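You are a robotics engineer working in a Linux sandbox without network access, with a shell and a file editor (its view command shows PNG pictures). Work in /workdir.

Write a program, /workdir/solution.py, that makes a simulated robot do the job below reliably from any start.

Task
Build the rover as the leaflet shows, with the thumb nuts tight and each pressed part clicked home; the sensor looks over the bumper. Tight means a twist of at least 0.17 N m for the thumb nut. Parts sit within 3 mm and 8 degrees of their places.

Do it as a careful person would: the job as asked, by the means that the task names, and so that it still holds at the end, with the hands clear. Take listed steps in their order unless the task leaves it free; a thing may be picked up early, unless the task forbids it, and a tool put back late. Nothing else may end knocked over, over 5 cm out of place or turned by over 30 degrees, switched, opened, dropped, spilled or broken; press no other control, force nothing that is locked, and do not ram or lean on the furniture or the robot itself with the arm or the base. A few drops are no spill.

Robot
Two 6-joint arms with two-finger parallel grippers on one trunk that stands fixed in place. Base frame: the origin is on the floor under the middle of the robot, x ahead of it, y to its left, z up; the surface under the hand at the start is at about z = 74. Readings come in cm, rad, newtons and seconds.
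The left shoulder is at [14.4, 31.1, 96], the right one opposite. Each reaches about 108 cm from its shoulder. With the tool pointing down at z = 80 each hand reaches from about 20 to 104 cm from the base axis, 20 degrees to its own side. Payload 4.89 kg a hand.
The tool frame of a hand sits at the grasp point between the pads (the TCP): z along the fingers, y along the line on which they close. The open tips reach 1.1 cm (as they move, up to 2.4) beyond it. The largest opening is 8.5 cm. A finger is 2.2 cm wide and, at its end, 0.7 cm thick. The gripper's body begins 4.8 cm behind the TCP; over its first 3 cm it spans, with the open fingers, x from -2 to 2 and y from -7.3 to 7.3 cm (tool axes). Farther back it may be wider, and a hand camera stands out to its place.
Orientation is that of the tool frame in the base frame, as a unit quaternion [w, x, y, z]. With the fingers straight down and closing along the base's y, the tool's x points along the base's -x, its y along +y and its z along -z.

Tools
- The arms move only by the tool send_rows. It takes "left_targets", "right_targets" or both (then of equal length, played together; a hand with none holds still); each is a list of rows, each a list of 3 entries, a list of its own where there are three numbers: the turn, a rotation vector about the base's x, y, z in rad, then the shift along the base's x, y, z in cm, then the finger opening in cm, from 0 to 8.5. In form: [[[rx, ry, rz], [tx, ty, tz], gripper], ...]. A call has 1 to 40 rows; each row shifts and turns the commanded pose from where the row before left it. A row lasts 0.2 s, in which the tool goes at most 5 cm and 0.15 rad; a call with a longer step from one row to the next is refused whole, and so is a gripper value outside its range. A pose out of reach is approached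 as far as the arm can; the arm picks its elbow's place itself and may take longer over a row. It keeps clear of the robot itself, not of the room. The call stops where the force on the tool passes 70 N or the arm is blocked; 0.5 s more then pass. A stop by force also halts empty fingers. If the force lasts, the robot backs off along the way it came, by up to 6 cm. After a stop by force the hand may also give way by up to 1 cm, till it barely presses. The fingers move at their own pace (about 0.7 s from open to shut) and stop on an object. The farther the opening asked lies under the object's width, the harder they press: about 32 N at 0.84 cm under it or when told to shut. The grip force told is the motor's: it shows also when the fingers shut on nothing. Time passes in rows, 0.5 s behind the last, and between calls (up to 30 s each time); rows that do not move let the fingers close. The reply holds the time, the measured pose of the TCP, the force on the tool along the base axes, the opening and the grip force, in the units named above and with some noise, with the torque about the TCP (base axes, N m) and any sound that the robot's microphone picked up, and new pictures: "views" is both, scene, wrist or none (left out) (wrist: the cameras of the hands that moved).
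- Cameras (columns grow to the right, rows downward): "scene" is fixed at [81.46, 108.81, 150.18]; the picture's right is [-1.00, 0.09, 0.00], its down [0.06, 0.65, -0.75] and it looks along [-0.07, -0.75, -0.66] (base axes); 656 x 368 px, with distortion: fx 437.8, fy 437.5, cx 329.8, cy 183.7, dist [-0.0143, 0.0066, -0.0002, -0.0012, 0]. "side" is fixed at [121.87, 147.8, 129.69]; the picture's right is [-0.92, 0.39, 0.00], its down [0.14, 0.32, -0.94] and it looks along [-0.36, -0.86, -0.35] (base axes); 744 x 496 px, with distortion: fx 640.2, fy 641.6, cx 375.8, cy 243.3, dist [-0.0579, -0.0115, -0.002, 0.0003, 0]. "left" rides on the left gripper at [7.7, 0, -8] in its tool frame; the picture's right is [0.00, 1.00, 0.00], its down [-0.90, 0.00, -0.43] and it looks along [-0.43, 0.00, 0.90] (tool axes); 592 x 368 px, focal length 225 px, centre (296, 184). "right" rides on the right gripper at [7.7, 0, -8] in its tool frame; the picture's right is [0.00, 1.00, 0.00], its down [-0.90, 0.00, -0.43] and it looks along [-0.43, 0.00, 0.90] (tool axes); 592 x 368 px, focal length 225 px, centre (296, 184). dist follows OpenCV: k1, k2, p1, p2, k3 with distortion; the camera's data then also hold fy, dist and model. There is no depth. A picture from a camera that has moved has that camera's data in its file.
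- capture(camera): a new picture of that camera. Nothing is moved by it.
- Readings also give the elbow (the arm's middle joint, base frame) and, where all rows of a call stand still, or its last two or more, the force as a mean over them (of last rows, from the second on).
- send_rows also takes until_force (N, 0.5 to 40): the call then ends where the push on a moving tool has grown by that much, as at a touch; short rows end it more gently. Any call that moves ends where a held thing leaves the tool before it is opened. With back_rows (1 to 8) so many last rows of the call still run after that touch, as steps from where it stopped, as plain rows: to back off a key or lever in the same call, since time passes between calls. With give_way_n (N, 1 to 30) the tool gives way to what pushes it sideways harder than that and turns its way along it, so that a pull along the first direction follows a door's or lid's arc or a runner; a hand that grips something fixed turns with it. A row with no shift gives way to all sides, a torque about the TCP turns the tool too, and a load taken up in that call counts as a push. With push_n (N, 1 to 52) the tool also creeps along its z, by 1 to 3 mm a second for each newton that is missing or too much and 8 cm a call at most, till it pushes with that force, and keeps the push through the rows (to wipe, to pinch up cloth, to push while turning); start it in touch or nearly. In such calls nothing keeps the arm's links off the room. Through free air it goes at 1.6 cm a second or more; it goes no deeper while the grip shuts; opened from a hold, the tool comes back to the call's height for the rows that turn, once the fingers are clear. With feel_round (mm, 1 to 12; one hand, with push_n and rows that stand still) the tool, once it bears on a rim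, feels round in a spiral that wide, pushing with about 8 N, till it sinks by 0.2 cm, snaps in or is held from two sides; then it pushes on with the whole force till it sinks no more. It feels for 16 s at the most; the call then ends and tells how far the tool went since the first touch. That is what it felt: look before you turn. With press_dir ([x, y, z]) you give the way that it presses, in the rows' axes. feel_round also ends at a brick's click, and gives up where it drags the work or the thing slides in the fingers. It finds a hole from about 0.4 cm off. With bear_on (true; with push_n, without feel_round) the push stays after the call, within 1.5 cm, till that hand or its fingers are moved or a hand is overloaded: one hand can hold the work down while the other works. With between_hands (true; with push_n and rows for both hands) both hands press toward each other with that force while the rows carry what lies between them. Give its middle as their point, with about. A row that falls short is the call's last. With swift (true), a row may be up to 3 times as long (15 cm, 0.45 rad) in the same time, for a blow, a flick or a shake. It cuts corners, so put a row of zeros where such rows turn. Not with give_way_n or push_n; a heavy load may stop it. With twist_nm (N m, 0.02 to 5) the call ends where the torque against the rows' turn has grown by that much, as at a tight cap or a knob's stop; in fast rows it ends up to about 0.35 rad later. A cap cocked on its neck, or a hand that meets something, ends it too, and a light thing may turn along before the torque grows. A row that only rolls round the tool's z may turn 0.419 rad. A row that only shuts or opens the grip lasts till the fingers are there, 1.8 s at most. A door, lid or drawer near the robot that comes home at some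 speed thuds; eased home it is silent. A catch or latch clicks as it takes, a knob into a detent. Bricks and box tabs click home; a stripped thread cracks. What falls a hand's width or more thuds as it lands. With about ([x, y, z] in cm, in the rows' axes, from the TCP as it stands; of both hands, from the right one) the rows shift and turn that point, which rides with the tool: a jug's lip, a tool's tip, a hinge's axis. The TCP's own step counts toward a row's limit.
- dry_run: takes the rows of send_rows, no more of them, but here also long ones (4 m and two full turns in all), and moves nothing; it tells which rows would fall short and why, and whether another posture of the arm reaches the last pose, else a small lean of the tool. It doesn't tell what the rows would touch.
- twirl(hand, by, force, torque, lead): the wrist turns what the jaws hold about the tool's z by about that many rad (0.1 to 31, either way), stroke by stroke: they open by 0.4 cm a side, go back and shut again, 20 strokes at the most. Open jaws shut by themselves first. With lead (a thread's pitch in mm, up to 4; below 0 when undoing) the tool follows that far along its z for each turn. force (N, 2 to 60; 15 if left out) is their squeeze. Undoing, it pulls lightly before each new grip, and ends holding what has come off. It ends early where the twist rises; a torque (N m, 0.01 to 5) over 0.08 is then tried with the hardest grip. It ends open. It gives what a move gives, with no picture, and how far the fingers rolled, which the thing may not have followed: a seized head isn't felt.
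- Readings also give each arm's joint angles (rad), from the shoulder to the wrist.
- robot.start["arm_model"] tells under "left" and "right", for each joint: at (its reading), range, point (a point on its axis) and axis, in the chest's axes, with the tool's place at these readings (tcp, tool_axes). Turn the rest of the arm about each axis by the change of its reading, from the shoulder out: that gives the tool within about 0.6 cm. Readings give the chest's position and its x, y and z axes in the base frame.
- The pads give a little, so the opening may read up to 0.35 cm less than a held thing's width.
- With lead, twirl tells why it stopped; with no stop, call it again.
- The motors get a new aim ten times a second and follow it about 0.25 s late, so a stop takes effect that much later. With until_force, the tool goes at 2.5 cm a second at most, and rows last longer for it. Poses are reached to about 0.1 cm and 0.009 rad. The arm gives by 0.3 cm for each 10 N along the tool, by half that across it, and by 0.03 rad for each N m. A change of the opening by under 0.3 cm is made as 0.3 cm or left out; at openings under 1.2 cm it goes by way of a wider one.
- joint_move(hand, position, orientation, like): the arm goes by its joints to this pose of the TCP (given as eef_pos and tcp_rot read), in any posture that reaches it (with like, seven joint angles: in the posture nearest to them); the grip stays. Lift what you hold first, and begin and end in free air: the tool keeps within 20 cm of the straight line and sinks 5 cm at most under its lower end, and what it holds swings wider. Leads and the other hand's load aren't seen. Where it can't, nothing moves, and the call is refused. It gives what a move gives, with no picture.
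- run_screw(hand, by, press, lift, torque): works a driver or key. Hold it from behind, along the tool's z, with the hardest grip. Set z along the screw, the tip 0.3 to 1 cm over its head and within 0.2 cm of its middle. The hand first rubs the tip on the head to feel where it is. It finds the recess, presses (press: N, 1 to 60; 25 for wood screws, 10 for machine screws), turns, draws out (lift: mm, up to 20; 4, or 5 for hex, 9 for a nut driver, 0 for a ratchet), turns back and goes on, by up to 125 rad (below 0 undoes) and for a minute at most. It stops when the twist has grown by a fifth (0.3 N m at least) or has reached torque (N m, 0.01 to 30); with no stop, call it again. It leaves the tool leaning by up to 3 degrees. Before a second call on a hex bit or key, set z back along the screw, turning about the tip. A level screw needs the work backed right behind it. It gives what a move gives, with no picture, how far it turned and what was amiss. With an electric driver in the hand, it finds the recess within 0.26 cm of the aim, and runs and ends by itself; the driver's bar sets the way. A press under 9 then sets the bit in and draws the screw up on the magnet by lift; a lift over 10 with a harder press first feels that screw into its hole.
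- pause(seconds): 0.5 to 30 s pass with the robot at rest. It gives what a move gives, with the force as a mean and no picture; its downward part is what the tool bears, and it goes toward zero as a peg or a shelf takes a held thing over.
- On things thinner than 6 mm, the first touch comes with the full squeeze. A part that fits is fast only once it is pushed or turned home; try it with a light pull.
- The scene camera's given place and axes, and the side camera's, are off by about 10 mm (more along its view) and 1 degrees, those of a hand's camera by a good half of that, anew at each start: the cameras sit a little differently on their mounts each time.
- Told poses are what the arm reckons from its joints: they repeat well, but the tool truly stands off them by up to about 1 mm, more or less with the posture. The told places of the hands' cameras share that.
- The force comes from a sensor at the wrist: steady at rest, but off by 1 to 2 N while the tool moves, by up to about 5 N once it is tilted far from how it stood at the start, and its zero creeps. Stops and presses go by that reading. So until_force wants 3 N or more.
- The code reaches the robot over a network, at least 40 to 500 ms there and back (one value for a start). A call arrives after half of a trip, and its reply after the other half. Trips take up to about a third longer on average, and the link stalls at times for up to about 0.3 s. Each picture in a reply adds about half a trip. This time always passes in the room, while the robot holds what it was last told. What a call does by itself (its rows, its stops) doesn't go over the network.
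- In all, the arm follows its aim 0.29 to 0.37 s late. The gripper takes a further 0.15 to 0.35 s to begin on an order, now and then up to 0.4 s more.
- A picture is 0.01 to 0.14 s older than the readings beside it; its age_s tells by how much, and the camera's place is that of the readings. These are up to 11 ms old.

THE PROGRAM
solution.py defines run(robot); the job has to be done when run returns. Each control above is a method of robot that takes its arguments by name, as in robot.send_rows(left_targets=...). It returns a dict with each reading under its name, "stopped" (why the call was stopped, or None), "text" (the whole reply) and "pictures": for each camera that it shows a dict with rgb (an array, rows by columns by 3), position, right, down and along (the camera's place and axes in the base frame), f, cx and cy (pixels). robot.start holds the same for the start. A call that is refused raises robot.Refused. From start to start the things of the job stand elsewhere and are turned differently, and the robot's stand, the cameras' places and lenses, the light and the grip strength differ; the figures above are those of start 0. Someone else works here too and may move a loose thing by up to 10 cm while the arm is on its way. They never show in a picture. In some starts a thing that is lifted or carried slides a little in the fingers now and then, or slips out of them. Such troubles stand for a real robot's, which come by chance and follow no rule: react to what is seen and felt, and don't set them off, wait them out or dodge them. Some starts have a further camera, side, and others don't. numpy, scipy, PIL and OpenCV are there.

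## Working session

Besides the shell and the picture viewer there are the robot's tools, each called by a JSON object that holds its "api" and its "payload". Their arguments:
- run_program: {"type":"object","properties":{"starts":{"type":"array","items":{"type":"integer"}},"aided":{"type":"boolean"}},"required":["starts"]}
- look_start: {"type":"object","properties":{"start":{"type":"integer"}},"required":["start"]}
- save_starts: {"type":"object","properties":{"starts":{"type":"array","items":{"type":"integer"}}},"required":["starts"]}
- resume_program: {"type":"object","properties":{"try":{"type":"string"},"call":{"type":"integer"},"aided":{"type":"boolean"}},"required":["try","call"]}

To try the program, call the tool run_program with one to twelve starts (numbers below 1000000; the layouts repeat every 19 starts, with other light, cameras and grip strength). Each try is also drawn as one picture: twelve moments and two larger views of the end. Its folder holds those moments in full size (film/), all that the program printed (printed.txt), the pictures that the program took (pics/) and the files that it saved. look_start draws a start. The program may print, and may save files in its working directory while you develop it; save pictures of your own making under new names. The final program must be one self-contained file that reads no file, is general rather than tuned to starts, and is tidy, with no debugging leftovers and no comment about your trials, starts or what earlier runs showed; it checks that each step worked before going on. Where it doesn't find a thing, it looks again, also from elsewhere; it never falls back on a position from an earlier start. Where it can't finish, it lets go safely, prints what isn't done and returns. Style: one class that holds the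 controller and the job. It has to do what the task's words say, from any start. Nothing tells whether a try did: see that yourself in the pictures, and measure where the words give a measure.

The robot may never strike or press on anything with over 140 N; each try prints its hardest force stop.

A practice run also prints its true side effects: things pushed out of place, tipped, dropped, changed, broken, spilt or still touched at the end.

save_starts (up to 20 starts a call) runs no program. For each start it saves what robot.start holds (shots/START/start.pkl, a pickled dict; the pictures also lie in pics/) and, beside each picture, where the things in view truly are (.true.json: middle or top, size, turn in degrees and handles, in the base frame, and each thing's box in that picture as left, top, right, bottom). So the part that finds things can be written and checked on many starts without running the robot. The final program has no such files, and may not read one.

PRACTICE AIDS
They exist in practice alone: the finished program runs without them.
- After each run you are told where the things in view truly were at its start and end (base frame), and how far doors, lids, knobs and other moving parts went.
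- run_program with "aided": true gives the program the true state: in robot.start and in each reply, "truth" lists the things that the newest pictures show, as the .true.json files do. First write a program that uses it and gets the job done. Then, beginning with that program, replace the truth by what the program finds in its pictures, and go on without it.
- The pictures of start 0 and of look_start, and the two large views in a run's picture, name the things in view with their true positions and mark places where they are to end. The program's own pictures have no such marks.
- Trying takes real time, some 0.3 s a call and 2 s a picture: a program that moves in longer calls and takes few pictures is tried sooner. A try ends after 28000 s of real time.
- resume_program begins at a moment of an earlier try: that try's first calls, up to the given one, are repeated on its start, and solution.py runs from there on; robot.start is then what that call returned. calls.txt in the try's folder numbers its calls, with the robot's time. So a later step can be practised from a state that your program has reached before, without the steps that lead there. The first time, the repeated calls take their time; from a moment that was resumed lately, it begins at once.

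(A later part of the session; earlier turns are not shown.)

```bash
cd /workdir && awk '/== 15_sensor/,0' runs/020_start28/log.txt | grep -E "until_force|push_n|^ [a-zA-Z]|==" | sed -e 's/send_ l //; s/ STOP : the force on the tool changed.*/ TOUCH/; s/M\[[^]]*\] //; s/  */ /g' | cut -c1-210
```

```text
== 15_sensor after call 406 cpu 66 wall 1469
 pick sensor at [48.22 5.31 74. ] up1.00 w4.2 lean0 spare37.0 roll0.3
 shows sensor True sup0.52 d [-0.07 0.06 -0. ] r[-0. -0. 0.7]
 #410 t1098.5 n7 [-0. -0. -3.5] {'until_force': 8} -> [48.31, 5.33, 77.78] F[ 0.6 0.2 -1. ] g5.52/0.2 
 load sensor sup0.44 d [-0.02 -0. -0.12] r[-0.1 -0.2 0.2]
 track True sup0.49 d [-0.02 0.02 -0. ] r[ 0. -0. 0.1] 
 #418 t1111.4 n10 [ 0. 0. -1.83] {'until_force': 5} -> [80.63, 31.85, 83.92] F[ 0. -0.3 -1.2] g4.2/36.1 STOP the force on the tool changed by as much as was asked; the c
 #419 t1113.2 n5 [0 0 0] {'push_n': 7} -> [80.62, 31.83, 83.31] F[-1.1 -0.2 7.4] g4.2/36.1 
 #420 t1114.3 n2 [0 0 0] {'push_n': 1} -> [80.62, 31.82, 83.33] F[ 0.2 -0.1 2. ] g4.2/36.2 
 #421 t1115.6 n3 [ 0. 0. -0.55] {'until_force': 5} -> [80.62, 31.81, 83.33] F[ 0.4 -0.2 0.6] g4.2/35.6 STOP the force on the tool changed by as much as was asked; the c
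 #422 t1117.4 n5 [0 0 0] {'push_n': 20} -> [80.6, 31.82, 83.21] F[-6. 0.3 19.2] g4.2/36.2 {'heard': 'snap'} 
 #423 t1119.1 n5 [0 0 0] {'push_n': 1} -> [80.6, 31.82, 83.21] F[-1.1 -0.3 1.8] g4.2/35.5 
 track True sup0.52 d [-0.03 0. 0. ] r[-0. -0. -0.2] 
 SITS sensor True sup0.57 d [-0.02 -0.04 0.04] r[-0.2 0.2 0.3] fast True
== 16_controller after call 426 cpu 67 wall 1518
 pick controller at [56.68 10.42 74. ] up1.00 w5.6 lean0 spare33.3 roll0.5
 shows controller True sup0.95 d [0. 0.05 0. ] r[ 0. -0. -0.1]
 #430 t1128.0 n7 [ 0. 0. -3.5] {'until_force': 8} -> [56.77, 10.39, 76.49] F[ 0.5 -0.1 -1.5] g6.88/0.1 
 load controller sup0.83 d [ 0.02 0.01 -0.05] r[ 0.2 -0.4 -0.1]
 track True sup0.57 d [-0. -0.01 0. ] r[-0. -0. 0.1] 
 #438 t1141.3 n11 [ 0. 0. -2.06] {'until_force': 5} -> [83.8, 25.71, 82.07] F[ 0.3 -0.2 0.1] g5.59/35.1 TOUCH
 #439 t1143.0 n5 [0 0 0] {'push_n': 20} -> [83.76, 25.71, 81.89] F[-5. -1.2 17.9] g5.59/36.0 {'heard': 'snap'} 
 #440 t1144.8 n5 [0 0 0] {'push_n': 1} -> [83.76, 25.71, 81.9] F[-2. 0.7 2.7] g5.59/35.3 
 track True sup0.58 d [0.02 0.01 0. ] r[-0. -0. -0.] 
 SITS controller True sup0.87 d [ 0.01 -0.01 -0.01] r[ 0.3 0.1 -0.1] fast True
== 17_beacon after call 443 cpu 68 wall 1565
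 pick beacon at [66.76 1.85 74. ] up1.00 w2.2 lean0 spare19.9 roll0.1
 shows beacon True sup0.73 d [ 0.02 -0. 0. ] r[0. 0. 0.]
 #447 t1154.3 n7 [-0. 0. -3.5] {'until_force': 8} -> [66.81, 1.86, 76.8] F[ 0.6 0.4 -1.6] g3.52/0.0 
 load beacon sup0.39 d [-0.02 0.01 -0.08] r[-0.1 -0.3 0. ]
 track True sup0.64 d [-0. 0. 0.] r[-0. 0. -0.1] 
 #455 t1167.6 n10 [ 0. 0. -1.81] {'until_force': 5} -> [89.95, 22.9, 82.33] F[ 0.8 -0.2 -0.1] g2.33/35.0 TOUCH
 #456 t1169.4 n5 [0 0 0] {'push_n': 20} -> [89.92, 22.9, 82.2] F[-5.1 1. 19.7] g2.33/35.7 {'heard': 'snap'} 
 #457 t1171.1 n5 [0 0 0] {'push_n': 1} -> [89.92, 22.9, 82.2] F[0.2 0. 0.9] g2.33/35.6 
 track True sup0.66 d [-0. 0. 0.] r[-0. 0. 0.1] 
 SITS beacon True sup0.66 d [ 0.07 -0.03 0.06] r[-0.4 -0.1 0. ] fast True
== 18_antenna after call 460 cpu 70 wall 1612
 pick antenna at [51.28 1.59 74. ] up1.00 w1.45 lean0 spare32.2 roll0.0
 shows antenna True sup0.76 d [ 0.01 -0. 0. ] r[-0. 0. -0.]
 #465 t1182.2 n7 [-0. -0. -3.5] {'until_force': 8} -> [51.32, 1.57, 77.66] F[ 1.2 0.3 -1. ] g2.64/0.0 
 load antenna sup0.54 d [ 0.03 -0.01 -0.21] r[ 0. 0.2 -0. ]
 track True sup0.54 d [ 0. -0. -0.] r[ 0. 0. -0.1] 
 #472 t1193.9 n9 [ 0. 0. -1.75] {'until_force': 5} -> [82.52, 19.03, 83.2] F[ 0.7 -0.2 -0.3] g1.48/36.2 STOP the force on the tool changed by as much as was asked; the c
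 #473 t1195.8 n5 [0 0 0] {'push_n': 7} -> [82.53, 19.03, 83.19] F[-0.9 0.4 6.6] g1.48/36.1 
 #474 t1196.9 n2 [0 0 0] {'push_n': 1} -> [82.52, 19.03, 83.2] F[0.4 0.1 1.4] g1.48/36.0 
 #475 t1198.3 n4 [ 0. 0. -0.68] {'until_force': 5} -> [82.52, 19.03, 83.2] F[ 0.9 -0.1 -0.2] g1.48/36.0 STOP the force on the tool changed by as much as was asked; the c
 #476 t1215.6 n5 [0 0 0] {'push_n': 10, 'feel_round': 4} -> [82.49, 19.07, 83.19] F[ 1.3 -4.4 5.5] g1.48/35.9 {' since the first touch': [-0.03, 0.05, 0.0]} 
 #477 t1216.8 n2 [0 0 0] {'push_n': 1} -> [82.49, 19.07, 83.19] F[ 3. -4.5 2.1] g1.48/36.2 
 #478 t1218.1 n4 [ 0. 0. -0.67] {'until_force': 5} -> [82.47, 19.08, 83.2] F[ 2.4 -2.9 -0.6] g1.48/35.8 STOP the force on the tool changed by as much as was asked; the c
 load antenna sup0.54 d [ 0. -0. 0.] r[ 0.1 -0.1 -0. ]
 track True sup0.55 d [-0.18 0.05 0. ] r[-0. 0. -1.3] 
 #483 t1223.7 n10 [ 0. 0. -1.87] {'until_force': 5} -> [82.5, 19.02, 83.88] F[ 1.1 0.1 -1.9] g1.48/36.1 STOP the force on the tool changed by as much as was asked; the c
 #484 t1225.5 n5 [0 0 0] {'push_n': 7} -> [82.46, 19.04, 83.17] F[-2.6 0.2 8.4] g1.48/35.8 
 #485 t1226.6 n2 [0 0 0] {'push_n': 1} -> [82.45, 19.04, 83.18] F[-0.9 -0.3 1.1] g1.48/35.8 
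 #486 t1227.9 n4 [ 0. 0. -0.66] {'until_force': 5} -> [82.45, 19.05, 83.19] F[-0.5 -0.1 -0.2] g1.48/36.0 STOP the force on the tool changed by as much as was asked; the c
 #487 t1245.2 n5 [0 0 0] {'push_n': 10, 'feel_round': 4} -> [82.46, 19.04, 83.17] F[-2.5 -2.8 6.5] g1.48/35.9 {' since the first touch': [-0.01, -0.01, 0.0]} 
 #488 t1246.4 n2 [0 0 0] {'push_n': 1} -> [82.44, 19.03, 83.18] F[-0.8 -3.3 1.2] g1.48/35.4 
 #489 t1247.7 n4 [ 0. 0. -0.66] {'until_force': 5} -> [82.44, 19.02, 83.18] F[ 0.3 -1.1 0.1] g1.48/35.8 STOP the force on the tool changed by as much as was asked; the c
 load antenna sup0.56 d [ 0.01 0. -0.02] r[-0. -0.1 -0. ]
 track True sup0.55 d [-0.17 0.16 0. ] r[-0. 0. -1.4] 
 #494 t1253.2 n10 [ 0. 0. -1.89] {'until_force': 5} -> [82.65, 18.92, 83.96] F[ 0.9 -0.3 -0.4] g1.48/35.6 STOP the force on the tool changed by as much as was asked; the c
 #495 t1255.0 n5 [0 0 0] {'push_n': 7} -> [82.65, 18.92, 83.96] F[-1. 0.2 6.7] g1.48/35.9 
 #496 t1256.1 n2 [0 0 0] {'push_n': 1} -> [82.65, 18.93, 83.96] F[ 0.6 -0.2 1.5] g1.48/35.7 
 #497 t1257.4 n8 [ 0. 0. -1.46] {'until_force': 5} -> [82.64, 18.92, 83.96] F[ 0.6 -0.3 0.1] g1.48/35.5 STOP the force on the tool changed by as much as was asked; the c
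 #498 t1261.1 n5 [0 0 0] {'push_n': 10, 'feel_round': 4} -> [82.54, 19.05, 83.2] F[0. 0.1 0.2] g1.48/35.5 {' since the first touch': [-0.11, 0.13, -0.77]} STOP it sank and bears again, or is held from two sides
 #499 t1262.4 n2 [0 0 0] {'push_n': 1} -> [82.54, 19.05, 83.2] F[0.3 0. 1.1] g1.48/36.3 
 #500 t1263.6 n4 [ 0. 0. -0.7] {'until_force': 5} -> [82.54, 19.05, 83.2] F[ 0.6 0.2 -0.3] g1.48/35.9 STOP the force on the tool changed by as much as was asked; the c
 PRINT Setback: the antenna would not go into its place.
 #502 t1267.7 n5 [0.02 0.01 5. ] {'until_force': 15} -> [82.56, 19.09, 89.27] F[ 0.7 0.5 -1.6] g1.48/35.9 
 load antenna sup0.65 d [ 0.01 0. -0.02] r[-0. -0.1 -0. ]
 load antenna sup0.63 d [-0.01 -0. 0.01] r[ 0. -0.3 -0. ]
 #508 t1275.5 n10 [ 0. 0. -1.] {'until_force': 3.5} -> [67.92, 28.41, 77.65] F[ 0.4 0.3 -0.7] g1.48/36.5 STOP the force on the tool changed by as much as was asked; the c
 track True sup0.67 d [-0.03 0. -0. ] r[0. 0. 0.1] 
 LOST antenna [67.82 28.41 74. ]
 STRAY antenna near [67.82 28.41 75. ] views3 [67.89 28.44 77.8 ] up1.00 low-0.00 like0.93
 pick antenna at [67.89 28.44 74. ] up1.00 w1.45 lean0 spare29.5 roll0.0
 shows antenna True sup0.79 d [-0.02 -0.01 0. ] r[ 0. -0. 0.]
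 #523 t1302.9 n7 [-0. -0. -3.5] {'until_force': 8} -> [67.95, 28.39, 77.62] F[ 0.2 -0.2 -0.6] g2.76/0.0 
 load antenna sup0.53 d [ 0.05 0. -0.11] r[ 0.1 0.5 -0.1]
 track True sup0.56 d [-0. -0.01 -0. ] r[ 0. 0. -0.] 
 #531 t1314.4 n10 [ 0. 0. -1.89] {'until_force': 5} -> [82.61, 19.03, 83.21] F[-0.1 -0.5 -0.5] g1.48/35.7 TOUCH
 #532 t1316.1 n5 [0 0 0] {'push_n': 20} -> [82.56, 19.02, 83.09] F[-7.8 0. 18.3] g1.48/35.9 {'heard': 'snap'} 
 #533 t1317.9 n5 [0 0 0] {'push_n': 1} -> [82.57, 19.02, 83.09] F[-2.5 -1.1 -0.5] g1.48/35.3 
 track True sup0.59 d [ 0.01 0.02 -0. ] r[0. 0. 0.1] 
 SITS antenna True sup0.55 d [ 0.07 -0.06 0.14] r[0.4 0.4 0. ] fast True
 PRINT The rover is built.
 #538 t1325.5 n6 [-0.03 0. 5.09] {'until_force': 15} -> [82.64, 19.08, 92.54] F[ 0.6 -0.1 -1.2] g2.76/0.1 
== end after call 540 cpu 81 wall 1912
```

```bash
cd /workdir && f() { grep -E "until_force|push_n|^ [a-zA-Z]|==" | sed -e 's/send_ l //; s/ STOP.*the force on the tool changed.*/ TOUCH/; s/M\[[^]]*\] //; s/  */ /g; s/until_force/uf/' | cut -c1-170; }; n=$(grep -n "spacer would not" runs/020_start35/log.txt | cut -d: -f1); head -$((n+45)) runs/020_start35/log.txt | tail -95 | f; echo; grep -h " load" runs/020_start35/log.txt | awk '{print}' | cut -c1-80 | head -60
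```

```text
 #295 t534.9 n7 [-0. 0. -3.5] {'uf': 8} -> [65.03, 28.23, 78.46] F[0.2 0.7 1.4] g2.92/0.1 
 load spacer sup0.25 d [ 0.13 0.01 -0.6 ] r[-0.1 1.6 0. ]
 track True sup0.52 d [-0. -0.02 0. ] r[-0. -0. 0.2] 
 load spacer sup0.31 d [ 0.15 0.01 -0.04] r[-0. 2.1 0. ]
 track True sup0.51 d [-0.02 -0.01 0. ] r[-0. -0. 0.] 
 #306 t550.2 n33 [ 0. 0. -6.45] {'uf': 5} -> [92.32, 25.7, 85.38] F[0.4 1.1 2.7] g1.48/28.2 TOUCH
 #307 t552.0 n5 [0 0 0] {'push_n': 7} -> [92.36, 25.71, 85.38] F[-2. 0.6 7. ] g1.48/27.5 
 #308 t553.2 n2 [0 0 0] {'push_n': 1} -> [92.36, 25.71, 85.38] F[0.6 0.9 1.7] g1.48/27.9 
 #309 t554.7 n33 [ 0. 0. -6.45] {'uf': 5} -> [92.36, 25.71, 85.38] F[0.3 0.8 2.4] g1.48/28.5 TOUCH
 #310 t563.2 n5 [0 0 0] {'push_n': 10, 'feel_round': 4} -> [92.37, 25.84, 79.93] F[-0.3 0.9 3.2] g1.48/28.1 {' since the first touch': [0.03, 0.1, -5.43]} STOP it sank an
 #311 t564.4 n2 [0 0 0] {'push_n': 1} -> [92.36, 25.83, 79.99] F[-0.3 1.1 1.5] g1.48/28.6 
 #312 t565.9 n6 [ 0. 0. -1.06] {'uf': 5} -> [92.36, 25.84, 79.91] F[-0.1 0.5 2. ] g1.48/28.0 TOUCH
 load spacer sup0.35 d [ 0.09 -0.01 -0.02] r[-0.1 1.3 -0. ]
 track True sup0.52 d [-0.06 0.14 0. ] r[-0. -0. 0.4] 
 #317 t572.8 n33 [ 0. 0. -6.46] {'uf': 5} -> [92.52, 25.84, 85.38] F[0.2 0.5 2.1] g1.48/27.9 TOUCH
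 #318 t574.6 n5 [0 0 0] {'push_n': 7} -> [92.52, 25.84, 85.37] F[-0.8 0.8 8.1] g1.48/27.8 
 #319 t575.8 n2 [0 0 0] {'push_n': 1} -> [92.52, 25.84, 85.38] F[0.5 0.3 1.7] g1.48/27.8 
 #320 t577.2 n33 [ 0. 0. -6.46] {'uf': 5} -> [92.52, 25.84, 85.38] F[0.2 0.5 2.2] g1.48/28.2 TOUCH
 #321 t589.1 n5 [0 0 0] {'push_n': 10, 'feel_round': 4} -> [92.42, 25.87, 79.93] F[0.5 0.8 3. ] g1.48/28.1 {' since the first touch': [-0.07, 0.04, -5.42]} STOP it sank a
 #322 t590.3 n2 [0 0 0] {'push_n': 1} -> [92.41, 25.9, 80.03] F[0.8 0.7 1.3] g1.48/27.0 
 #323 t591.8 n6 [ 0. 0. -1.11] {'uf': 5} -> [92.42, 25.88, 79.95] F[0.6 0.7 2. ] g1.48/28.5 TOUCH
 load spacer sup0.36 d [ 0.07 0. -0.08] r[-0. 1. 0.]
 track True sup0.49 d [-0.03 0.21 0. ] r[-0. -0. 0.1] 
 #328 t601.0 n32 [ 0. 0. -6.29] {'uf': 5} -> [92.67, 25.77, 82.65] F[ 1.6 -0.1 -1.2] g1.48/28.3 TOUCH
 #329 t602.9 n5 [0 0 0] {'push_n': 7} -> [92.73, 25.76, 82.27] F[-2.2 2.3 4.8] g1.48/28.8 
 #330 t604.1 n2 [0 0 0] {'push_n': 1} -> [92.72, 25.76, 82.25] F[1.1 0.6 1.7] g1.48/28.1 
 #331 t607.9 n18 [ 0. 0. -3.41] {'uf': 5} -> [92.72, 25.75, 79.94] F[0.4 0.3 2.4] g1.48/28.2 TOUCH
 #332 t625.3 n5 [0 0 0] {'push_n': 10, 'feel_round': 4} -> [92.66, 25.77, 79.91] F[ 2.7 -5.2 10.1] g1.48/28.1 {' since the first touch': [-0.07, 0.0, -0.03]} 
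 #333 t626.6 n2 [0 0 0] {'push_n': 1} -> [92.6, 25.88, 79.9] F[ 2. -2.4 3.5] g1.48/28.2 
 #334 t628.1 n6 [ 0. 0. -1.06] {'uf': 5} -> [92.6, 25.88, 79.9] F[ 2.2 -1.9 2.2] g1.48/27.8 TOUCH
 PRINT Setback: the spacer would not go into its place.
 #336 t633.9 n6 [-0.42 0.29 4.97] {'uf': 15} -> [92.13, 26.3, 90.19] F[-0.2 0.5 1.2] g1.48/27.7 
 load spacer sup0.38 d [ 0.02 -0. 0.25] r[ 0.1 0.3 -0. ]
 load spacer sup0.35 d [-0.1 -0. 0.22] r[ 0.1 -1.3 -0. ]
 #342 t642.4 n10 [ 0. 0. -1.] {'uf': 3.5} -> [89.02, 43.48, 78.46] F[0.2 0.1 1.4] g1.48/27.9 TOUCH
 track True sup0.50 d [-0.05 0.08 0. ] r[ 0. -0. 0.4] 
 LOST spacer [88.96 43.5 74. ]
 STRAY spacer near [88.96 43.5 75. ] views3 [89.11 43.5 75.8 ] up1.00 low-0.00 like0.87
 pick spacer at [89.11 43.5 74. ] up1.00 w1.6 lean0 spare9.4 roll0.1
 shows spacer True sup0.63 d [-0. 0.02 0. ] r[-0. 0. -0.]
 #357 t668.9 n7 [-0. 0. -3.5] {'uf': 8} -> [89.18, 43.56, 78.44] F[0. 0. 1.8] g2.88/0.1 
 load spacer sup0.28 d [ 0.19 0.03 -0.4 ] r[-0.1 2.2 -0. ]
 track True sup0.53 d [-0.02 0.01 0. ] r[-0. -0. 0.2] 
 load spacer sup0.32 d [-0.04 -0.01 0.23] r[ 0. -0.6 -0. ]
 track True sup0.52 d [-0.01 -0.01 0. ] r[-0. -0. -0.] 
 #367 t682.1 n32 [ 0. 0. -6.36] {'uf': 5} -> [92.77, 25.92, 85.22] F[0. 0.1 0.7] g1.51/28.5 TOUCH
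 #368 t684.0 n5 [0 0 0] {'push_n': 7} -> [92.77, 25.93, 84.57] F[0.1 0.7 1.2] g1.51/28.3 
 #369 t685.1 n2 [0 0 0] {'push_n': 1} -> [92.77, 25.93, 84.58] F[0.2 0.4 1.3] g1.51/29.0 

 load motor sup0.45 d [ 0.05 -0.01 -0.01] r[0.1 1.  0.3]
 load motor sup0.41 d [ 0.04 -0.03 -0.  ] r[-0.   0.3  0.1]
 load motor sup0.42 d [ 0.04  0.   -0.01] r[-0.1  0.9  0.2]
 load motor sup0.43 d [-0.05  0.01  0.04] r[-0.1 -0.8 -0.5]
 load clip sup0.44 d [-0.04  0.    0.02] r[ 0.2 -0.2 -0.2]
 load clip sup0.47 d [-0.1   0.01  0.01] r[-0.1 -1.8  0. ]
 load clip sup0.62 d [ 0.01  0.   -0.03] r[ 0.1  0.2 -0. ]
 load clip sup0.54 d [-0.04  0.03  0.04] r[-0.1 -0.3  0.1]
 load wheel sup0.49 d [ 0.08 -0.01 -0.1 ] r[-0.   1.3 -0. ]
 load wheel sup0.60 d [ 0.03  0.   -0.03] r[0.  0.5 0. ]
 load wheel sup0.64 d [-0.04  0.01  0.05] r[-0.2  0.3  0.2]
 load wheel sup0.66 d [ 0.01  0.03 -0.08] r[0.  0.1 0.1]
 load wheel sup0.64 d [ 0.02 -0.    0.01] r[0.1 0.2 0. ]
 load wheel sup0.65 d [ 0.04  0.01 -0.  ] r[ 0.3  0.2 -0.3]
 load bumper sup0.58 d [-0.01  0.01  0.02] r[ 0.1 -0.4 -0.3]
 load battery sup0.25 d [ 0.05  0.01 -0.02] r[-0.   0.5 -0.1]
 load battery sup0.27 d [ 0.01 -0.01 -0.02] r[ 0.3 -0.2 -0. ]
 load battery sup0.46 d [ 0.01 -0.   -0.  ] r[ 0.  -0.3  0. ]
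 load spacer sup0.46 d [ 0.06  0.   -0.02] r[0.1 0.7 0. ]
 load spacer sup0.51 d [ 0.    0.   -0.01] r[ 0. -0.  0.]
 load spacer sup0.42 d [ 0.03  0.01 -0.05] r[-0.   0.4  0. ]
 load spacer sup0.25 d [ 0.13  0.01 -0.6 ] r[-0.1  1.6  0. ]
 load spacer sup0.31 d [ 0.15  0.01 -0.04] r[-0.   2.1  0. ]
 load spacer sup0.35 d [ 0.09 -0.01 -0.02] r[-0.1  1.3 -0. ]
 load spacer sup0.36 d [ 0.07  0.   -0.08] r[-0.  1.  0.]
 load spacer sup0.38 d [ 0.02 -0.    0.25] r[ 0.1  0.3 -0. ]
 load spacer sup0.35 d [-0.1  -0.    0.22] r[ 0.1 -1.3 -0. ]
 load spacer sup0.28 d [ 0.19  0.03 -0.4 ] r[-0.1  2.2 -0. ]
 load spacer sup0.32 d [-0.04 -0.01  0.23] r[ 0.  -0.6 -0. ]
 load deck sup0.49 d [0.01 0.02 0.01] r[ 0.1 -0.1 -0.2]
 load nut sup0.19 d [-0.02 -0.01  0.04] r[ 0.  -0.5  0. ]
 load nut sup0.20 d [0.   0.   0.04] r[-0.   0.1  0. ]
 load nut sup0.26 d [0.   0.02 0.  ] r[-0.1  0.1  0. ]
 load sensor sup0.32 d [ 0.01  0.01 -0.02] r[ 0.1  0.  -0.2]
 load controller sup0.64 d [0.03 0.01 0.  ] r[-0.4  0.2 -0.1]
 load beacon sup0.20 d [-0.03  0.01  0.01] r[ 0.  -0.4  0. ]
 load antenna sup0.59 d [ 0.03  0.01 -0.03] r[-0.3  0.4  0. ]
```

```bash
cd /workdir && grep -E "look" runs/020_start35/log.txt | awk '{print $1}' | tr -d '#' | awk '$1>295 && $1<370' | tr '\n' ' '; cat dev/sh.py
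```

```text
302 304 315 326 337 340 347 349 351 353 355 363 365 # sh.py run call... [box=margin|x0,y0,x1,y1] [sc=..] [only=kind,kind] : snapshots with model overlay
import sys,os; sys.path.insert(0,'/workdir/dev'); os.environ.setdefault('PARTS','a b c d e')
from lib import *
def snap(run,n):
    p=pickle.load(open(glob.glob(f'/workdir/runs/{run}*/s{int(n):04d}.pkl')[0],'rb')); p['rgb']=cv2.imdecode(p['jpg'],1)
    v=make_view(p,p['mount'],p['gap']); ts=[make_thing(k,T) for k,T in p['things']]
    held=None
    if p['held']: held=ts[p['held'][0]]; held.in_hand=p['held'][1]; held.pose=v.tool@held.in_hand
    return v,ts,held
if __name__=='__main__':
    o=dict(a.split('=') for a in sys.argv[2:] if '=' in a); ims=[]
    for a in [a for a in sys.argv[2:] if '=' not in a]:
        run,n=a.split(':') if ':' in a else (sys.argv[1],a)
        v,ts,held=snap(run,n)
        only=[t for t in ts if in_sight(v,t) and ('only' not in o or t.kind in o['only'].split(','))]
        im=overlay(v,only,ts,tuple(map(int,o['box'].split(','))) if 'box' in o else None,float(o.get('sc',1)))
        cv2.putText(im,a,(4,14),0,.5,(0,255,255),1); ims.append(im)
    tile(ims,int(o.get('cols',2)))
```

```bash
cd /workdir && PARTS='a b c' python3 dev/sh.py 020_start35 302 304 315 363 only=spacer box=226,130,366,290 sc=3 cols=4
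```

```text
(no output)
```

View /tmp/a.png

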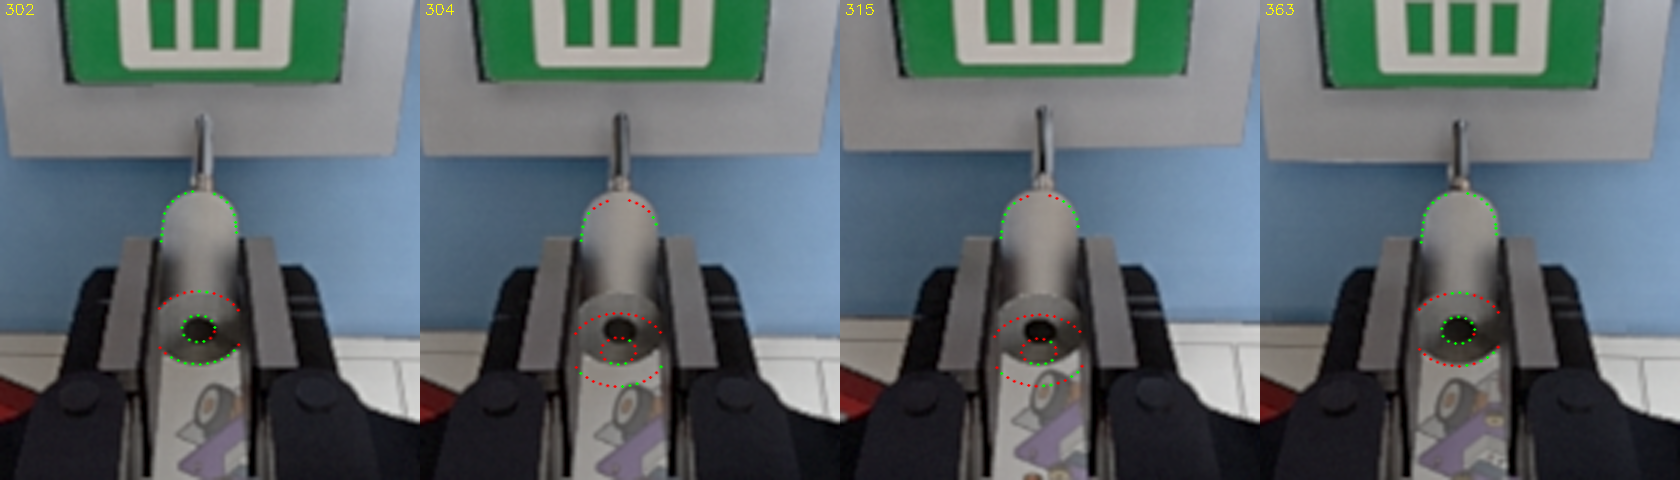

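```bash
cd /workdir && grep -B6 "slipped out" runs/020_start35/log.txt runs/019_start35/log.txt -h | sed -e 's/send_ l //; s/M\[[^]]*\] //; s/  */ /g' | cut -c1-220; grep -h " load" runs/019_start35/log.txt | cut -c1-80
```

```text
 #86 t150.2 n1 [-0.05 -0.08 -1. ] -> [95.34, 49.66, 81.61] F[0.1 0.5 0.2] g5.52/0.0 
 #87 t152.4 n7 [ 0. -0. -3.5] {'until_force': 8} -> [95.35, 49.68, 78.1] F[0.1 0.5 0.5] g5.52/0.0 
 #88 t154.0 n1 [0. 0. 0.] -> [95.35, 49.68, 78.11] F[-0.2 0.1 0.5] g4.2/28.3 
 #89 t155.4 n3 [0. 0. 3.] -> [95.34, 49.68, 81.06] F[-0.2 0.3 -0.3] g4.2/28.9 
 #90 t156.8 n2 [-0.08 -0.01 3.85] -> [95.31, 49.64, 84.99] F[-0.5 0.4 -0.4] g4.2/29.0 
 #91 t158.3 n11 [-12.28 -23.7 0. ] -> [90.53, 40.51, 84.95] F[-0.5 0.5 -0.4] g3.0/0.1 STOP the held thing left the tool; the commanded pose is now the 
 PRINT Setback: the clip slipped out of the fingers.
--
 shows nut True sup0.43 d [ 0.05 -0.01 -0. ] r[-0. -0. -0.]
 #458 t1110.3 n1 [ 0.05 -0.01 -1. ] -> [50.2, 20.16, 80.08] F[-0.1 -0.2 0.2] g3.79/0.1 
 #459 t1112.5 n7 [ 0. -0. -3.5] {'until_force': 8} -> [50.2, 20.16, 76.63] F[-0.3 0. 0.2] g3.79/0.2 
 #460 t1114.0 n1 [0. 0. 0.] -> [50.2, 20.15, 76.62] F[-1.1 0.2 0.9] g2.44/28.7 
 #461 t1115.4 n3 [0. 0. 3.] -> [50.19, 20.17, 79.61] F[-0.7 -0.2 -0.4] g2.44/29.1 
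 #462 t1117.3 n3 [0. 0. 5.34] -> [50.13, 20.17, 84.97] F[0.2 0.2 0. ] g1.27/0.0 STOP the held thing left the tool; the commanded pose is now the 
 PRINT Setback: the nut slipped out of the fingers.
--
 load motor sup0.42 d [ 0.01 -0.01 -0. ] r[0.1 0.3 0.1]
 track False sup0.16 d [ 0.23 -0.04 0. ] r[ 0. -0. 0.1] 
 #35 t83.4 n9 [-1.94 -3.86 11.84] -> [85.44, 29.76, 91.77] F[ 0.1 0.2 -0.9] g2.4/29.3 
 #36 look
 track True sup0.33 d [ 0.26 0.01 -0. ] r[-0. -0. 0.] 
 #37 t85.4 n9 [ 1.81 3.63 -10.34] -> [86.15, 31.07, 88.03] F[-0.3 -0.2 -0.2] g1.15/0.1 {'heard': 'thud'} STOP the held thing left the tool; the commanded pose is now the 
 PRINT Setback: the motor slipped out of the fingers.
--
 #149 t279.4 n9 [ 1.82 3.79 -10.41] -> [86.46, 32.68, 81.32] F[ 0.5 0.3 -0.3] g2.4/28.6 
 #150 t280.9 n3 [ 0. 0. -1.5] -> [86.46, 32.67, 79.81] F[0.2 0.2 0.1] g2.4/29.0 
 #151 look
 load motor sup0.45 d [ 0.01 0. -0.01] r[ 0.1 0. -0.2]
 track False sup0.15 d [ 0.1 -0.02 -0. ] r[ 0. -0. -0.2] 
 #152 t284.2 n9 [-1.86 -3.81 11.91] -> [84.56, 28.92, 91.72] F[0. 0.3 0. ] g1.15/0.0 {'heard': 'thud'} STOP the held thing left the tool; the commanded pose is now the 
 PRINT Setback: the motor slipped out of the fingers.
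 load motor sup0.36 d [ 0.06  0.02 -0.03] r[-0.   1.1  0.4]
 load motor sup0.42 d [ 0.01 -0.01 -0.  ] r[0.1 0.3 0.1]
 load motor sup0.62 d [ 0.04 -0.01 -0.07] r[-0.5  0.4  0.3]
 load motor sup0.48 d [-0.01  0.01 -0.01] r[ 0.1 -0.2 -0.3]
 load motor sup0.40 d [0.06 0.03 0.04] r[ 0.   0.9 -0.1]
 load motor sup0.43 d [ 0.03  0.   -0.03] r[0.1 0.3 0.1]
 load motor sup0.43 d [ 0.02 -0.   -0.02] r[0.1 0.2 0.1]
 load motor sup0.42 d [ 0.01 -0.   -0.02] r[0.1 0.1 0.1]
 load motor sup0.34 d [-0.11 -0.01  0.09] r[ 0.2 -1.1 -0.1]
 load motor sup0.44 d [-0.01  0.01 -0.  ] r[ 0. -0. -0.]
 load motor sup0.36 d [0.07 0.03 0.02] r[ 0.   1.2 -0.3]
 load motor sup0.42 d [ 0.03  0.   -0.02] r[ 0.2  0.5 -0.2]
 load motor sup0.44 d [ 0.02  0.02 -0.02] r[ 0.1  0.2 -0.4]
 load motor sup0.45 d [ 0.01  0.   -0.01] r[ 0.1  0.  -0.2]
 load motor sup0.38 d [ 0.03  0.03 -0.06] r[-0.1  0.8  0.2]
 load motor sup0.42 d [ 0.03 -0.01 -0.01] r[ 0.1  0.5 -0. ]
 load motor sup0.43 d [ 0.02 -0.   -0.02] r[ 0.1  0.3 -0. ]
 load motor sup0.43 d [ 0. -0. -0.] r[ 0.  0. -0.]
 load motor sup0.33 d [-0.1  -0.    0.08] r[ 0.2 -1.1 -0.1]
 load motor sup0.42 d [-0.01  0.01  0.  ] r[ 0.  -0.  -0.2]
 load motor sup0.40 d [ 0.08  0.05 -0.03] r[-0.1  1.5  0.2]
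 load motor sup0.42 d [ 0.02  0.02 -0.01] r[ 0.   0.3 -0.3]
 load motor sup0.43 d [ 0.01  0.   -0.01] r[ 0.1  0.1 -0.1]
 load motor sup0.43 d [ 0.  0. -0.] r[ 0.1  0.  -0.1]
 load motor sup0.34 d [-0.18 -0.01  0.24] r[ 0.1 -2.7  0.3]
 load motor sup0.41 d [-0.02 -0.02 -0.02] r[ 0.2 -0.6  0.2]
```

```bash
cd /workdir && for s in 26 37; do echo "--- $s"; grep -E "^ (DROPPED|STRAY|RESULT|PRINT|pick|LOST|shows)" runs/020_start$s/log.txt | sed 's/  */ /g' | cut -c1-130; done
```

```text
--- 26
 pick spacer at [58.44 28.46 74. ] up1.00 w1.6 lean0 spare38.8 roll-0.0
 shows spacer True sup0.78 d [ 0.1 -0.04 0. ] r[0. 0. 0.]
 DROPPED spacer spot [ 61.82 -10.81 74. ]
 LOST spacer [ 65.75 -14.49 79.35]
 STRAY spacer near [ 65.75 -14.5 75. ] views3 [59.3 -8.54 75.8 ] up1.00 low0.00 like0.86
 RESULT spacer [59.3 -8.54 74. ] 1.0
 pick antenna at [54.16 2.19 74. ] up1.00 w1.45 lean0 spare30.4 roll0.0
 shows antenna True sup0.71 d [-0.02 0.08 -0. ] r[-0. 0. -0.]
 DROPPED antenna spot [37.68 1.26 74. ]
 LOST antenna [41.01 -3.04 79.6 ]
 STRAY antenna near [40.99 -3.04 75. ] views3 None
 STRAY antenna near [73.36 -5.27 77.5 ] views3 None
 STRAY antenna near [83.92 5.33 77.5 ] views3 None
 STRAY antenna near [98.3 19. 77.5] views3 None
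 STRAY antenna near [72.25 44.07 77.5 ] views3 None
 STRAY antenna near [89.77 55.76 77.5 ] views3 None
 STRAY antenna near [54.83 -2.8 77.5 ] views3 None
 STRAY antenna near [89.68 -6.6 77.5 ] views2 None
 STRAY antenna near [73.87 21.76 77.5 ] views3 None
 STRAY antenna near [59.43 14.4 77.5 ] views3 None
 PRINT antenna trouble the antenna was not found again
 pick beacon at [60.39 5.34 74. ] up1.00 w2.2 lean0 spare27.3 roll-0.0
 shows beacon True sup0.67 d [0.02 0.02 0. ] r[ 0. 0. -0.]
 DROPPED beacon spot [61.82 1.26 74. ]
 LOST beacon [66.22 -1.97 80.32]
 STRAY beacon near [66.23 -1.98 75. ] views3 [69.91 3.95 75.12] up-0.03 low0.00 like0.62
 PRINT beacon trouble no grip
 LOST antenna [41.01 -3.04 79.6 ]
 STRAY antenna near [40.99 -3.04 75. ] views3 None
 STRAY antenna near [73.39 -5.22 77.5 ] views3 None
 STRAY antenna near [83.91 5.33 77.5 ] views3 [83.06 4.86 76.66] up-0.66 low0.00 like0.54
 pick sensor at [52.53 -4.91 74. ] up1.00 w4.2 lean0 spare26.8 roll-0.5
 shows sensor True sup0.39 d [-0.03 0.03 -0. ] r[-0. -0. 0.2]
 DROPPED sensor spot [ 49.75 -10.81 74. ]
 LOST sensor [ 53.34 -14.96 80.04]
 STRAY sensor near [ 53.18 -14.78 75. ] views3 [47.86 -6.46 75.19] up0.41 low-0.00 like0.79
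 pick sensor at [48.41 -7.73 74.85] up0.41 w4.2 lean7 spare32.2 roll0.5
 shows sensor True sup0.38 d [-0.14 -0.06 0.1 ] r[-0.2 3.2 1.5]
 LOST sensor [55.57 1.16 74. ]
 STRAY sensor near [55.78 1.29 75. ] views3 [55.9 1.24 75.4 ] up1.00 low-0.00 like0.74
 RESULT sensor [55.69 1.11 74. ] 1.0
 pick clip at [74.93 44.86 74. ] up1.00 w4.2 lean0 spare23.8 roll-0.3
 shows clip True sup0.52 d [ 0.01 -0.07 -0. ] r[-0. 0. 0.7]
 DROPPED clip spot [ 49.75 -10.81 74. ]
 LOST clip [ 53.22 -15.2 79.64]
 STRAY clip near [ 53.23 -15.2 75. ] views3 [47.97 -8.54 75.55] up1.00 low-0.00 like0.72
 RESULT clip [47.97 -8.54 74. ] 1.0
 pick nut at [47.53 13.79 74. ] up1.00 w2.5 lean0 spare43.0 roll-0.1
 shows nut True sup0.58 d [ 0.04 0.02 -0. ] r[-0. 0. -0.]
 DROPPED nut spot [37.68 1.26 74. ]
 LOST nut [41.02 -3. 80.24]
 STRAY nut near [41.03 -3. 75. ] views3 [35.19 4.84 74.77] up0.99 low-0.00 like0.74
 RESULT nut [35.16 4.92 74.18] 0.99
 pick motor at [96.7 44.79 74. ] up1.00 w2.4 lean0 spare1.4 roll-0.2
 shows motor True sup0.53 d [ 0.04 -0. -0. ] r[-0. 0. -0.3]
 DROPPED motor spot [43.72 7.3 74. ]
 LOST motor [47.43 3.86 80.21]
 STRAY motor near [47.41 3.87 75. ] views3 [49.19 12.16 75.2 ] up1.00 low-0.00 like0.66
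 RESULT motor [49.21 12.14 74. ] 1.0
 pick wheel at [107.77 51.74 77.62] up1.00 w5.6 lean28 spare1.3 roll-0.9
 shows wheel True sup0.71 d [ 0.02 0.04 -0. ] r[-0. 0. -0.3]
 DROPPED wheel spot [40.7 -4.77 74. ]
 LOST wheel [ 44.55 -10.02 81.16]
 STRAY wheel near [ 44.55 -10.02 75. ] views3 None
 STRAY wheel near [80.79 2.99 76.8 ] views3 None
 STRAY wheel near [36.52 4.13 76.8 ] views3 None
 STRAY wheel near [90.55 56.82 76.8 ] views3 None
 STRAY wheel near [74.86 21.74 76.8 ] views3 [42.18 17.9 76.84] up0.86 low0.00 like0.52
 pick wheel at [42.18 17.9 76.84] up0.86 w5.6 lean1 spare49.2 roll0.5
 shows wheel False sup0.02 d [-0.38 -0.16 0.23] r[-0.3 -0. -0.4]
 LOST wheel [42.18 17.9 76.84]
 STRAY wheel near [42.18 17.9 75. ] views3 [35.48 2.5 75.78] up0.35 low0.00 like0.72
 pick wheel at [35.48 2.5 75.78] up0.35 w5.6 lean9 spare47.8 roll0.8
 shows wheel True sup0.47 d [-0.05 0. -0.13] r[ 1.4 0. -0.5]
 LOST controller [55.57 10.79 74. ]
 STRAY controller near [55.57 10.79 75. ] views3 [55.59 10.83 75.04] up1.00 low-0.00 like0.94
 pick wheel at [35.5 2.37 75.78] up0.35 w5.6 lean9 spare47.6 roll0.8
 shows wheel True sup0.49 d [ 0.01 -0.01 0.04] r[ 1.1 0. -0.4]
 LOST controller [55.59 10.83 74. ]
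 STRAY controller near [55.59 10.83 75. ] views3 [55.58 10.82 75.04] up1.00 low-0.00 like0.94
 pick wheel at [35.5 2.4 75.78] up0.35 w5.6 lean9 spare47.6 roll0.9
 shows wheel True sup0.49 d [-0.01 0.02 -0.03] r[ 0.1 0. -0. ]
 RESULT wheel [35.49 2.37 75.78] 0.35
--- 37
 pick beacon at [73.35 0.88 74. ] up1.00 w2.2 lean0 spare13.8 roll0.1
 shows beacon True sup0.71 d [-0.02 0.06 0. ] r[ 0. 0. -0.]
 DROPPED beacon spot [37.68 1.26 74. ]
 LOST beacon [37.84 3.29 80.01]
 STRAY beacon near [37.95 4.76 75. ] views3 [39.09 0.68 75.14] up-0.08 low0.00 like0.95
 pick beacon at [39.17 -0.96 75.27] up-0.08 w2.2 lean35 spare51.4 roll1.1
 shows beacon True sup0.55 d [-0.02 0.04 -0.21] r[ 1.1 -0. -0.1]
 LOST beacon [46.75 4.3 74. ]
 STRAY beacon near [46.75 4.3 75. ] views3 [46.73 4.46 75.65] up1.00 low-0.00 like0.83
 RESULT beacon [46.73 4.46 74. ] 1.0
 pick sensor at [54.68 -3.68 74. ] up1.00 w4.2 lean0 spare26.1 roll-0.2
 shows sensor True sup0.42 d [-0.07 0. -0. ] r[-0. 0. 0.9]
 DROPPED sensor spot [43.72 -7.79 74. ]
 LOST sensor [43.87 -6.07 79.95]
 STRAY sensor near [43.97 -4.94 75. ] views3 [42.62 -8.54 75.1 ] up0.03 low0.00 like0.74
 pick sensor at [41.8 -9.67 74.81] up0.03 w4.2 lean28 spare33.3 roll1.7
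 shows sensor False sup0.27 d [-0.03 0. 0.1 ] r[ 0. 0.1 -0. ]
 LOST sensor [41.8 -9.67 74.81]
 STRAY sensor near [42.62 -8.54 75. ] views3 [42.6 -8.55 75.08] up0.01 low0.00 like0.74
 pick sensor at [41.78 -9.68 74.81] up0.01 w4.2 lean29 spare33.4 roll1.7
 shows sensor False sup0.29 d [-0.04 0. -0.01] r[ 0. 0.4 -0. ]
 LOST sensor [41.78 -9.68 74.81]
 STRAY sensor near [42.6 -8.55 75. ] views3 [42.59 -8.56 75.08] up0.01 low0.00 like0.74
 pick sensor at [41.77 -9.69 74.81] up0.01 w4.2 lean29 spare33.3 roll1.7
 shows sensor False sup0.29 d [-0.02 0. 0.02] r[ 0. 0.6 -0. ]
 LOST sensor [41.77 -9.69 74.81]
 STRAY sensor near [42.59 -8.56 75. ] views3 [42.6 -8.56 75.08] up0.01 low0.00 like0.74
 pick sensor at [41.78 -9.69 74.81] up0.01 w4.2 lean29 spare33.5 roll1.7
 shows sensor False sup0.30 d [-0.04 0. 0.06] r[-0. 0.1 -0. ]
 RESULT sensor [41.78 -9.69 74.81] 0.01
 LOST sensor [41.78 -9.69 74.81]
 STRAY sensor near [42.6 -8.56 75. ] views3 [42.59 -8.55 75.07] up0.01 low0.00 like0.75
 pick clip at [86.67 40.26 74. ] up1.00 w4.2 lean0 spare11.9 roll-0.4
 shows clip True sup0.59 d [ 0.02 -0.02 -0. ] r[0. 0. 0.5]
 DROPPED clip spot [82.95 46.53 74. ]
 LOST clip [81.78 47.4 79.78]
 STRAY clip near [80.71 48.27 75. ] views3 [83.86 44.56 74.98] up0.01 low0.00 like0.72
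 pick clip at [84.65 43.23 74.96] up0.01 w4.2 lean30 spare19.7 roll1.4
 shows clip True sup0.57 d [0. 0.05 0.07] r[ 0.7 -0. -0. ]
 LOST motor [101.87 40.25 74. ]
 STRAY motor near [101.88 40.27 75. ] views3 [101.89 40.31 75.2 ] up1.00 low-0.00 like0.71
 pick clip at [84.57 43.26 74.96] up0.01 w4.2 lean30 spare19.6 roll1.4
 shows clip True sup0.59 d [-0. -0.01 -0. ] r[-0.1 0. 0. ]
 LOST motor [101.88 40.29 74. ]
 STRAY motor near [101.89 40.31 75. ] views3 [101.87 40.3 75.2 ] up1.00 low-0.00 like0.70
 pick clip at [84.57 43.27 74.96] up0.01 w4.2 lean30 spare19.7 roll1.4
 shows clip True sup0.58 d [0. 0.02 0.01] r[ 0. -0. -0.]
 LOST motor [101.86 40.27 74. ]
 STRAY motor near [101.87 40.3 75. ] views3 [101.87 40.28 75.2 ] up1.00 low-0.00 like0.71
 pick clip at [84.56 43.26 74.96] up0.01 w4.2 lean30 spare19.7 roll1.4
 shows clip True sup0.60 d [ 0. -0. 0.03] r[ 0.2 -0. -0. ]
 RESULT clip [84.55 43.29 74.96] 0.01
 LOST motor [101.85 40.26 74. ]
 STRAY motor near [101.87 40.28 75. ] views3 [101.89 40.31 75.2 ] up1.00 low-0.00 like0.70
 pick controller at [54.35 10.31 74. ] up1.00 w4.8 lean0 spare35.2 roll-1.3
 shows controller True sup0.89 d [-0.04 -0.04 0. ] r[-0. -0. 0.1]
 DROPPED controller spot [37.68 1.26 74. ]
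 LOST controller [37.78 3.23 80. ]
 STRAY controller near [37.85 4.15 75. ] views3 [36.72 -2.51 75.04] up1.00 low-0.00 like0.90
 RESULT controller [36.72 -2.51 74. ] 1.0
 pick nut at [44.5 14.23 74. ] up1.00 w2.5 lean0 spare45.8 roll0.0
 shows nut True sup0.66 d [ 0.07 0.02 -0. ] r[ 0. -0. -0.]
 DROPPED nut spot [55.79 4.28 74. ]
 LOST nut [55.43 6.34 80.15]
 STRAY nut near [55.34 6.88 75. ] views3 [57.25 -0.23 74.84] up0.98 low-0.00 like0.81
 pick nut at [57.35 -0.3 74.25] up0.98 w2.5 lean2 spare27.3 roll0.2
 shows nut True sup0.66 d [0.05 0.06 0.02] r[-0.1 -0.1 0.4]
 LOST nut [61.95 4.21 74. ]
 STRAY nut near [61.95 4.21 75. ] views3 [61.81 4.5 74.77] up0.99 low-0.00 like0.83
 RESULT nut [61.88 4.45 74.18] 0.99
 pick motor at [94.72 42.4 74. ] up1.00 w2.4 lean0 spare3.5 roll-0.6
 shows motor True sup0.59 d [ 0.05 -0. -0. ] r[-0. 0. -0.3]
 DROPPED motor spot [52.77 -1.75 74. ]
 LOST motor [52.61 0.04 80.45]
 STRAY motor near [52.53 1.09 75. ] views3 [59.28 -4.02 75.2 ] up1.00 low-0.00 like0.71
 RESULT motor [59.26 -4. 74. ] 1.0
 pick battery at [98.96 58.71 74. ] up1.00 w7.0 lean15 spare1.9 roll1.1
 shows battery True sup0.52 d [-0. 0.02 -0. ] r[ 0. -0. -0.3]
 DROPPED battery spot [70.88 1.26 74. ]
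 LOST battery [70.22 3.53 80.67]
 STRAY battery near [69.93 4.57 75. ] views3 [71.09 2. 75.75] up-0.07 low0.00 like0.69
 pick battery at [71.56 1.01 75.82] up-0.07 w7.0 lean29 spare25.6 roll0.8
 shows battery False sup0.28 d [ 0.03 0.01 -0.09] r[-0. 0. 0.]
 LOST battery [71.56 1.01 75.82]
 LOST motor [59.26 -4. 74. ]
 STRAY battery near [71.09 2. 75. ] views3 [71.1 2.04 75.74] up-0.01 low-0.00 like0.69
 STRAY motor near [59.28 -4.02 75. ] views3 [59.26 -4.01 75.2 ] up1.00 low-0.00 like0.78
 pick battery at [71.58 1.05 75.76] up-0.01 w7.0 lean26 spare24.5 roll0.8
 shows battery True sup0.35 d [ 0.02 -0. -0.03] r[-0. -1.1 0. ]
 LOST battery [77.02 4.35 74. ]
 STRAY battery near [77.02 4.35 75. ] views3 [77.2 4.49 75.1 ] up1.00 low-0.00 like0.90
 RESULT battery [77.2 4.49 74. ] 1.0
 pick bumper at [94.14 61.54 74. ] up1.00 w2.2 lean0 spare2.3 roll-0.3
 shows bumper True sup0.77 d [ 0.02 -0. 0. ] r[ 0. 0. -0.5]
 DROPPED bumper spot [52.77 10.32 74. ]
 LOST bumper [52.23 12.28 79.38]
 STRAY bumper near [52.01 13.24 75. ] views3 [53.35 8.17 75.1 ] up1.00 low-0.00 like1.00
 RESULT bumper [53.35 8.17 74. ] 1.0
```

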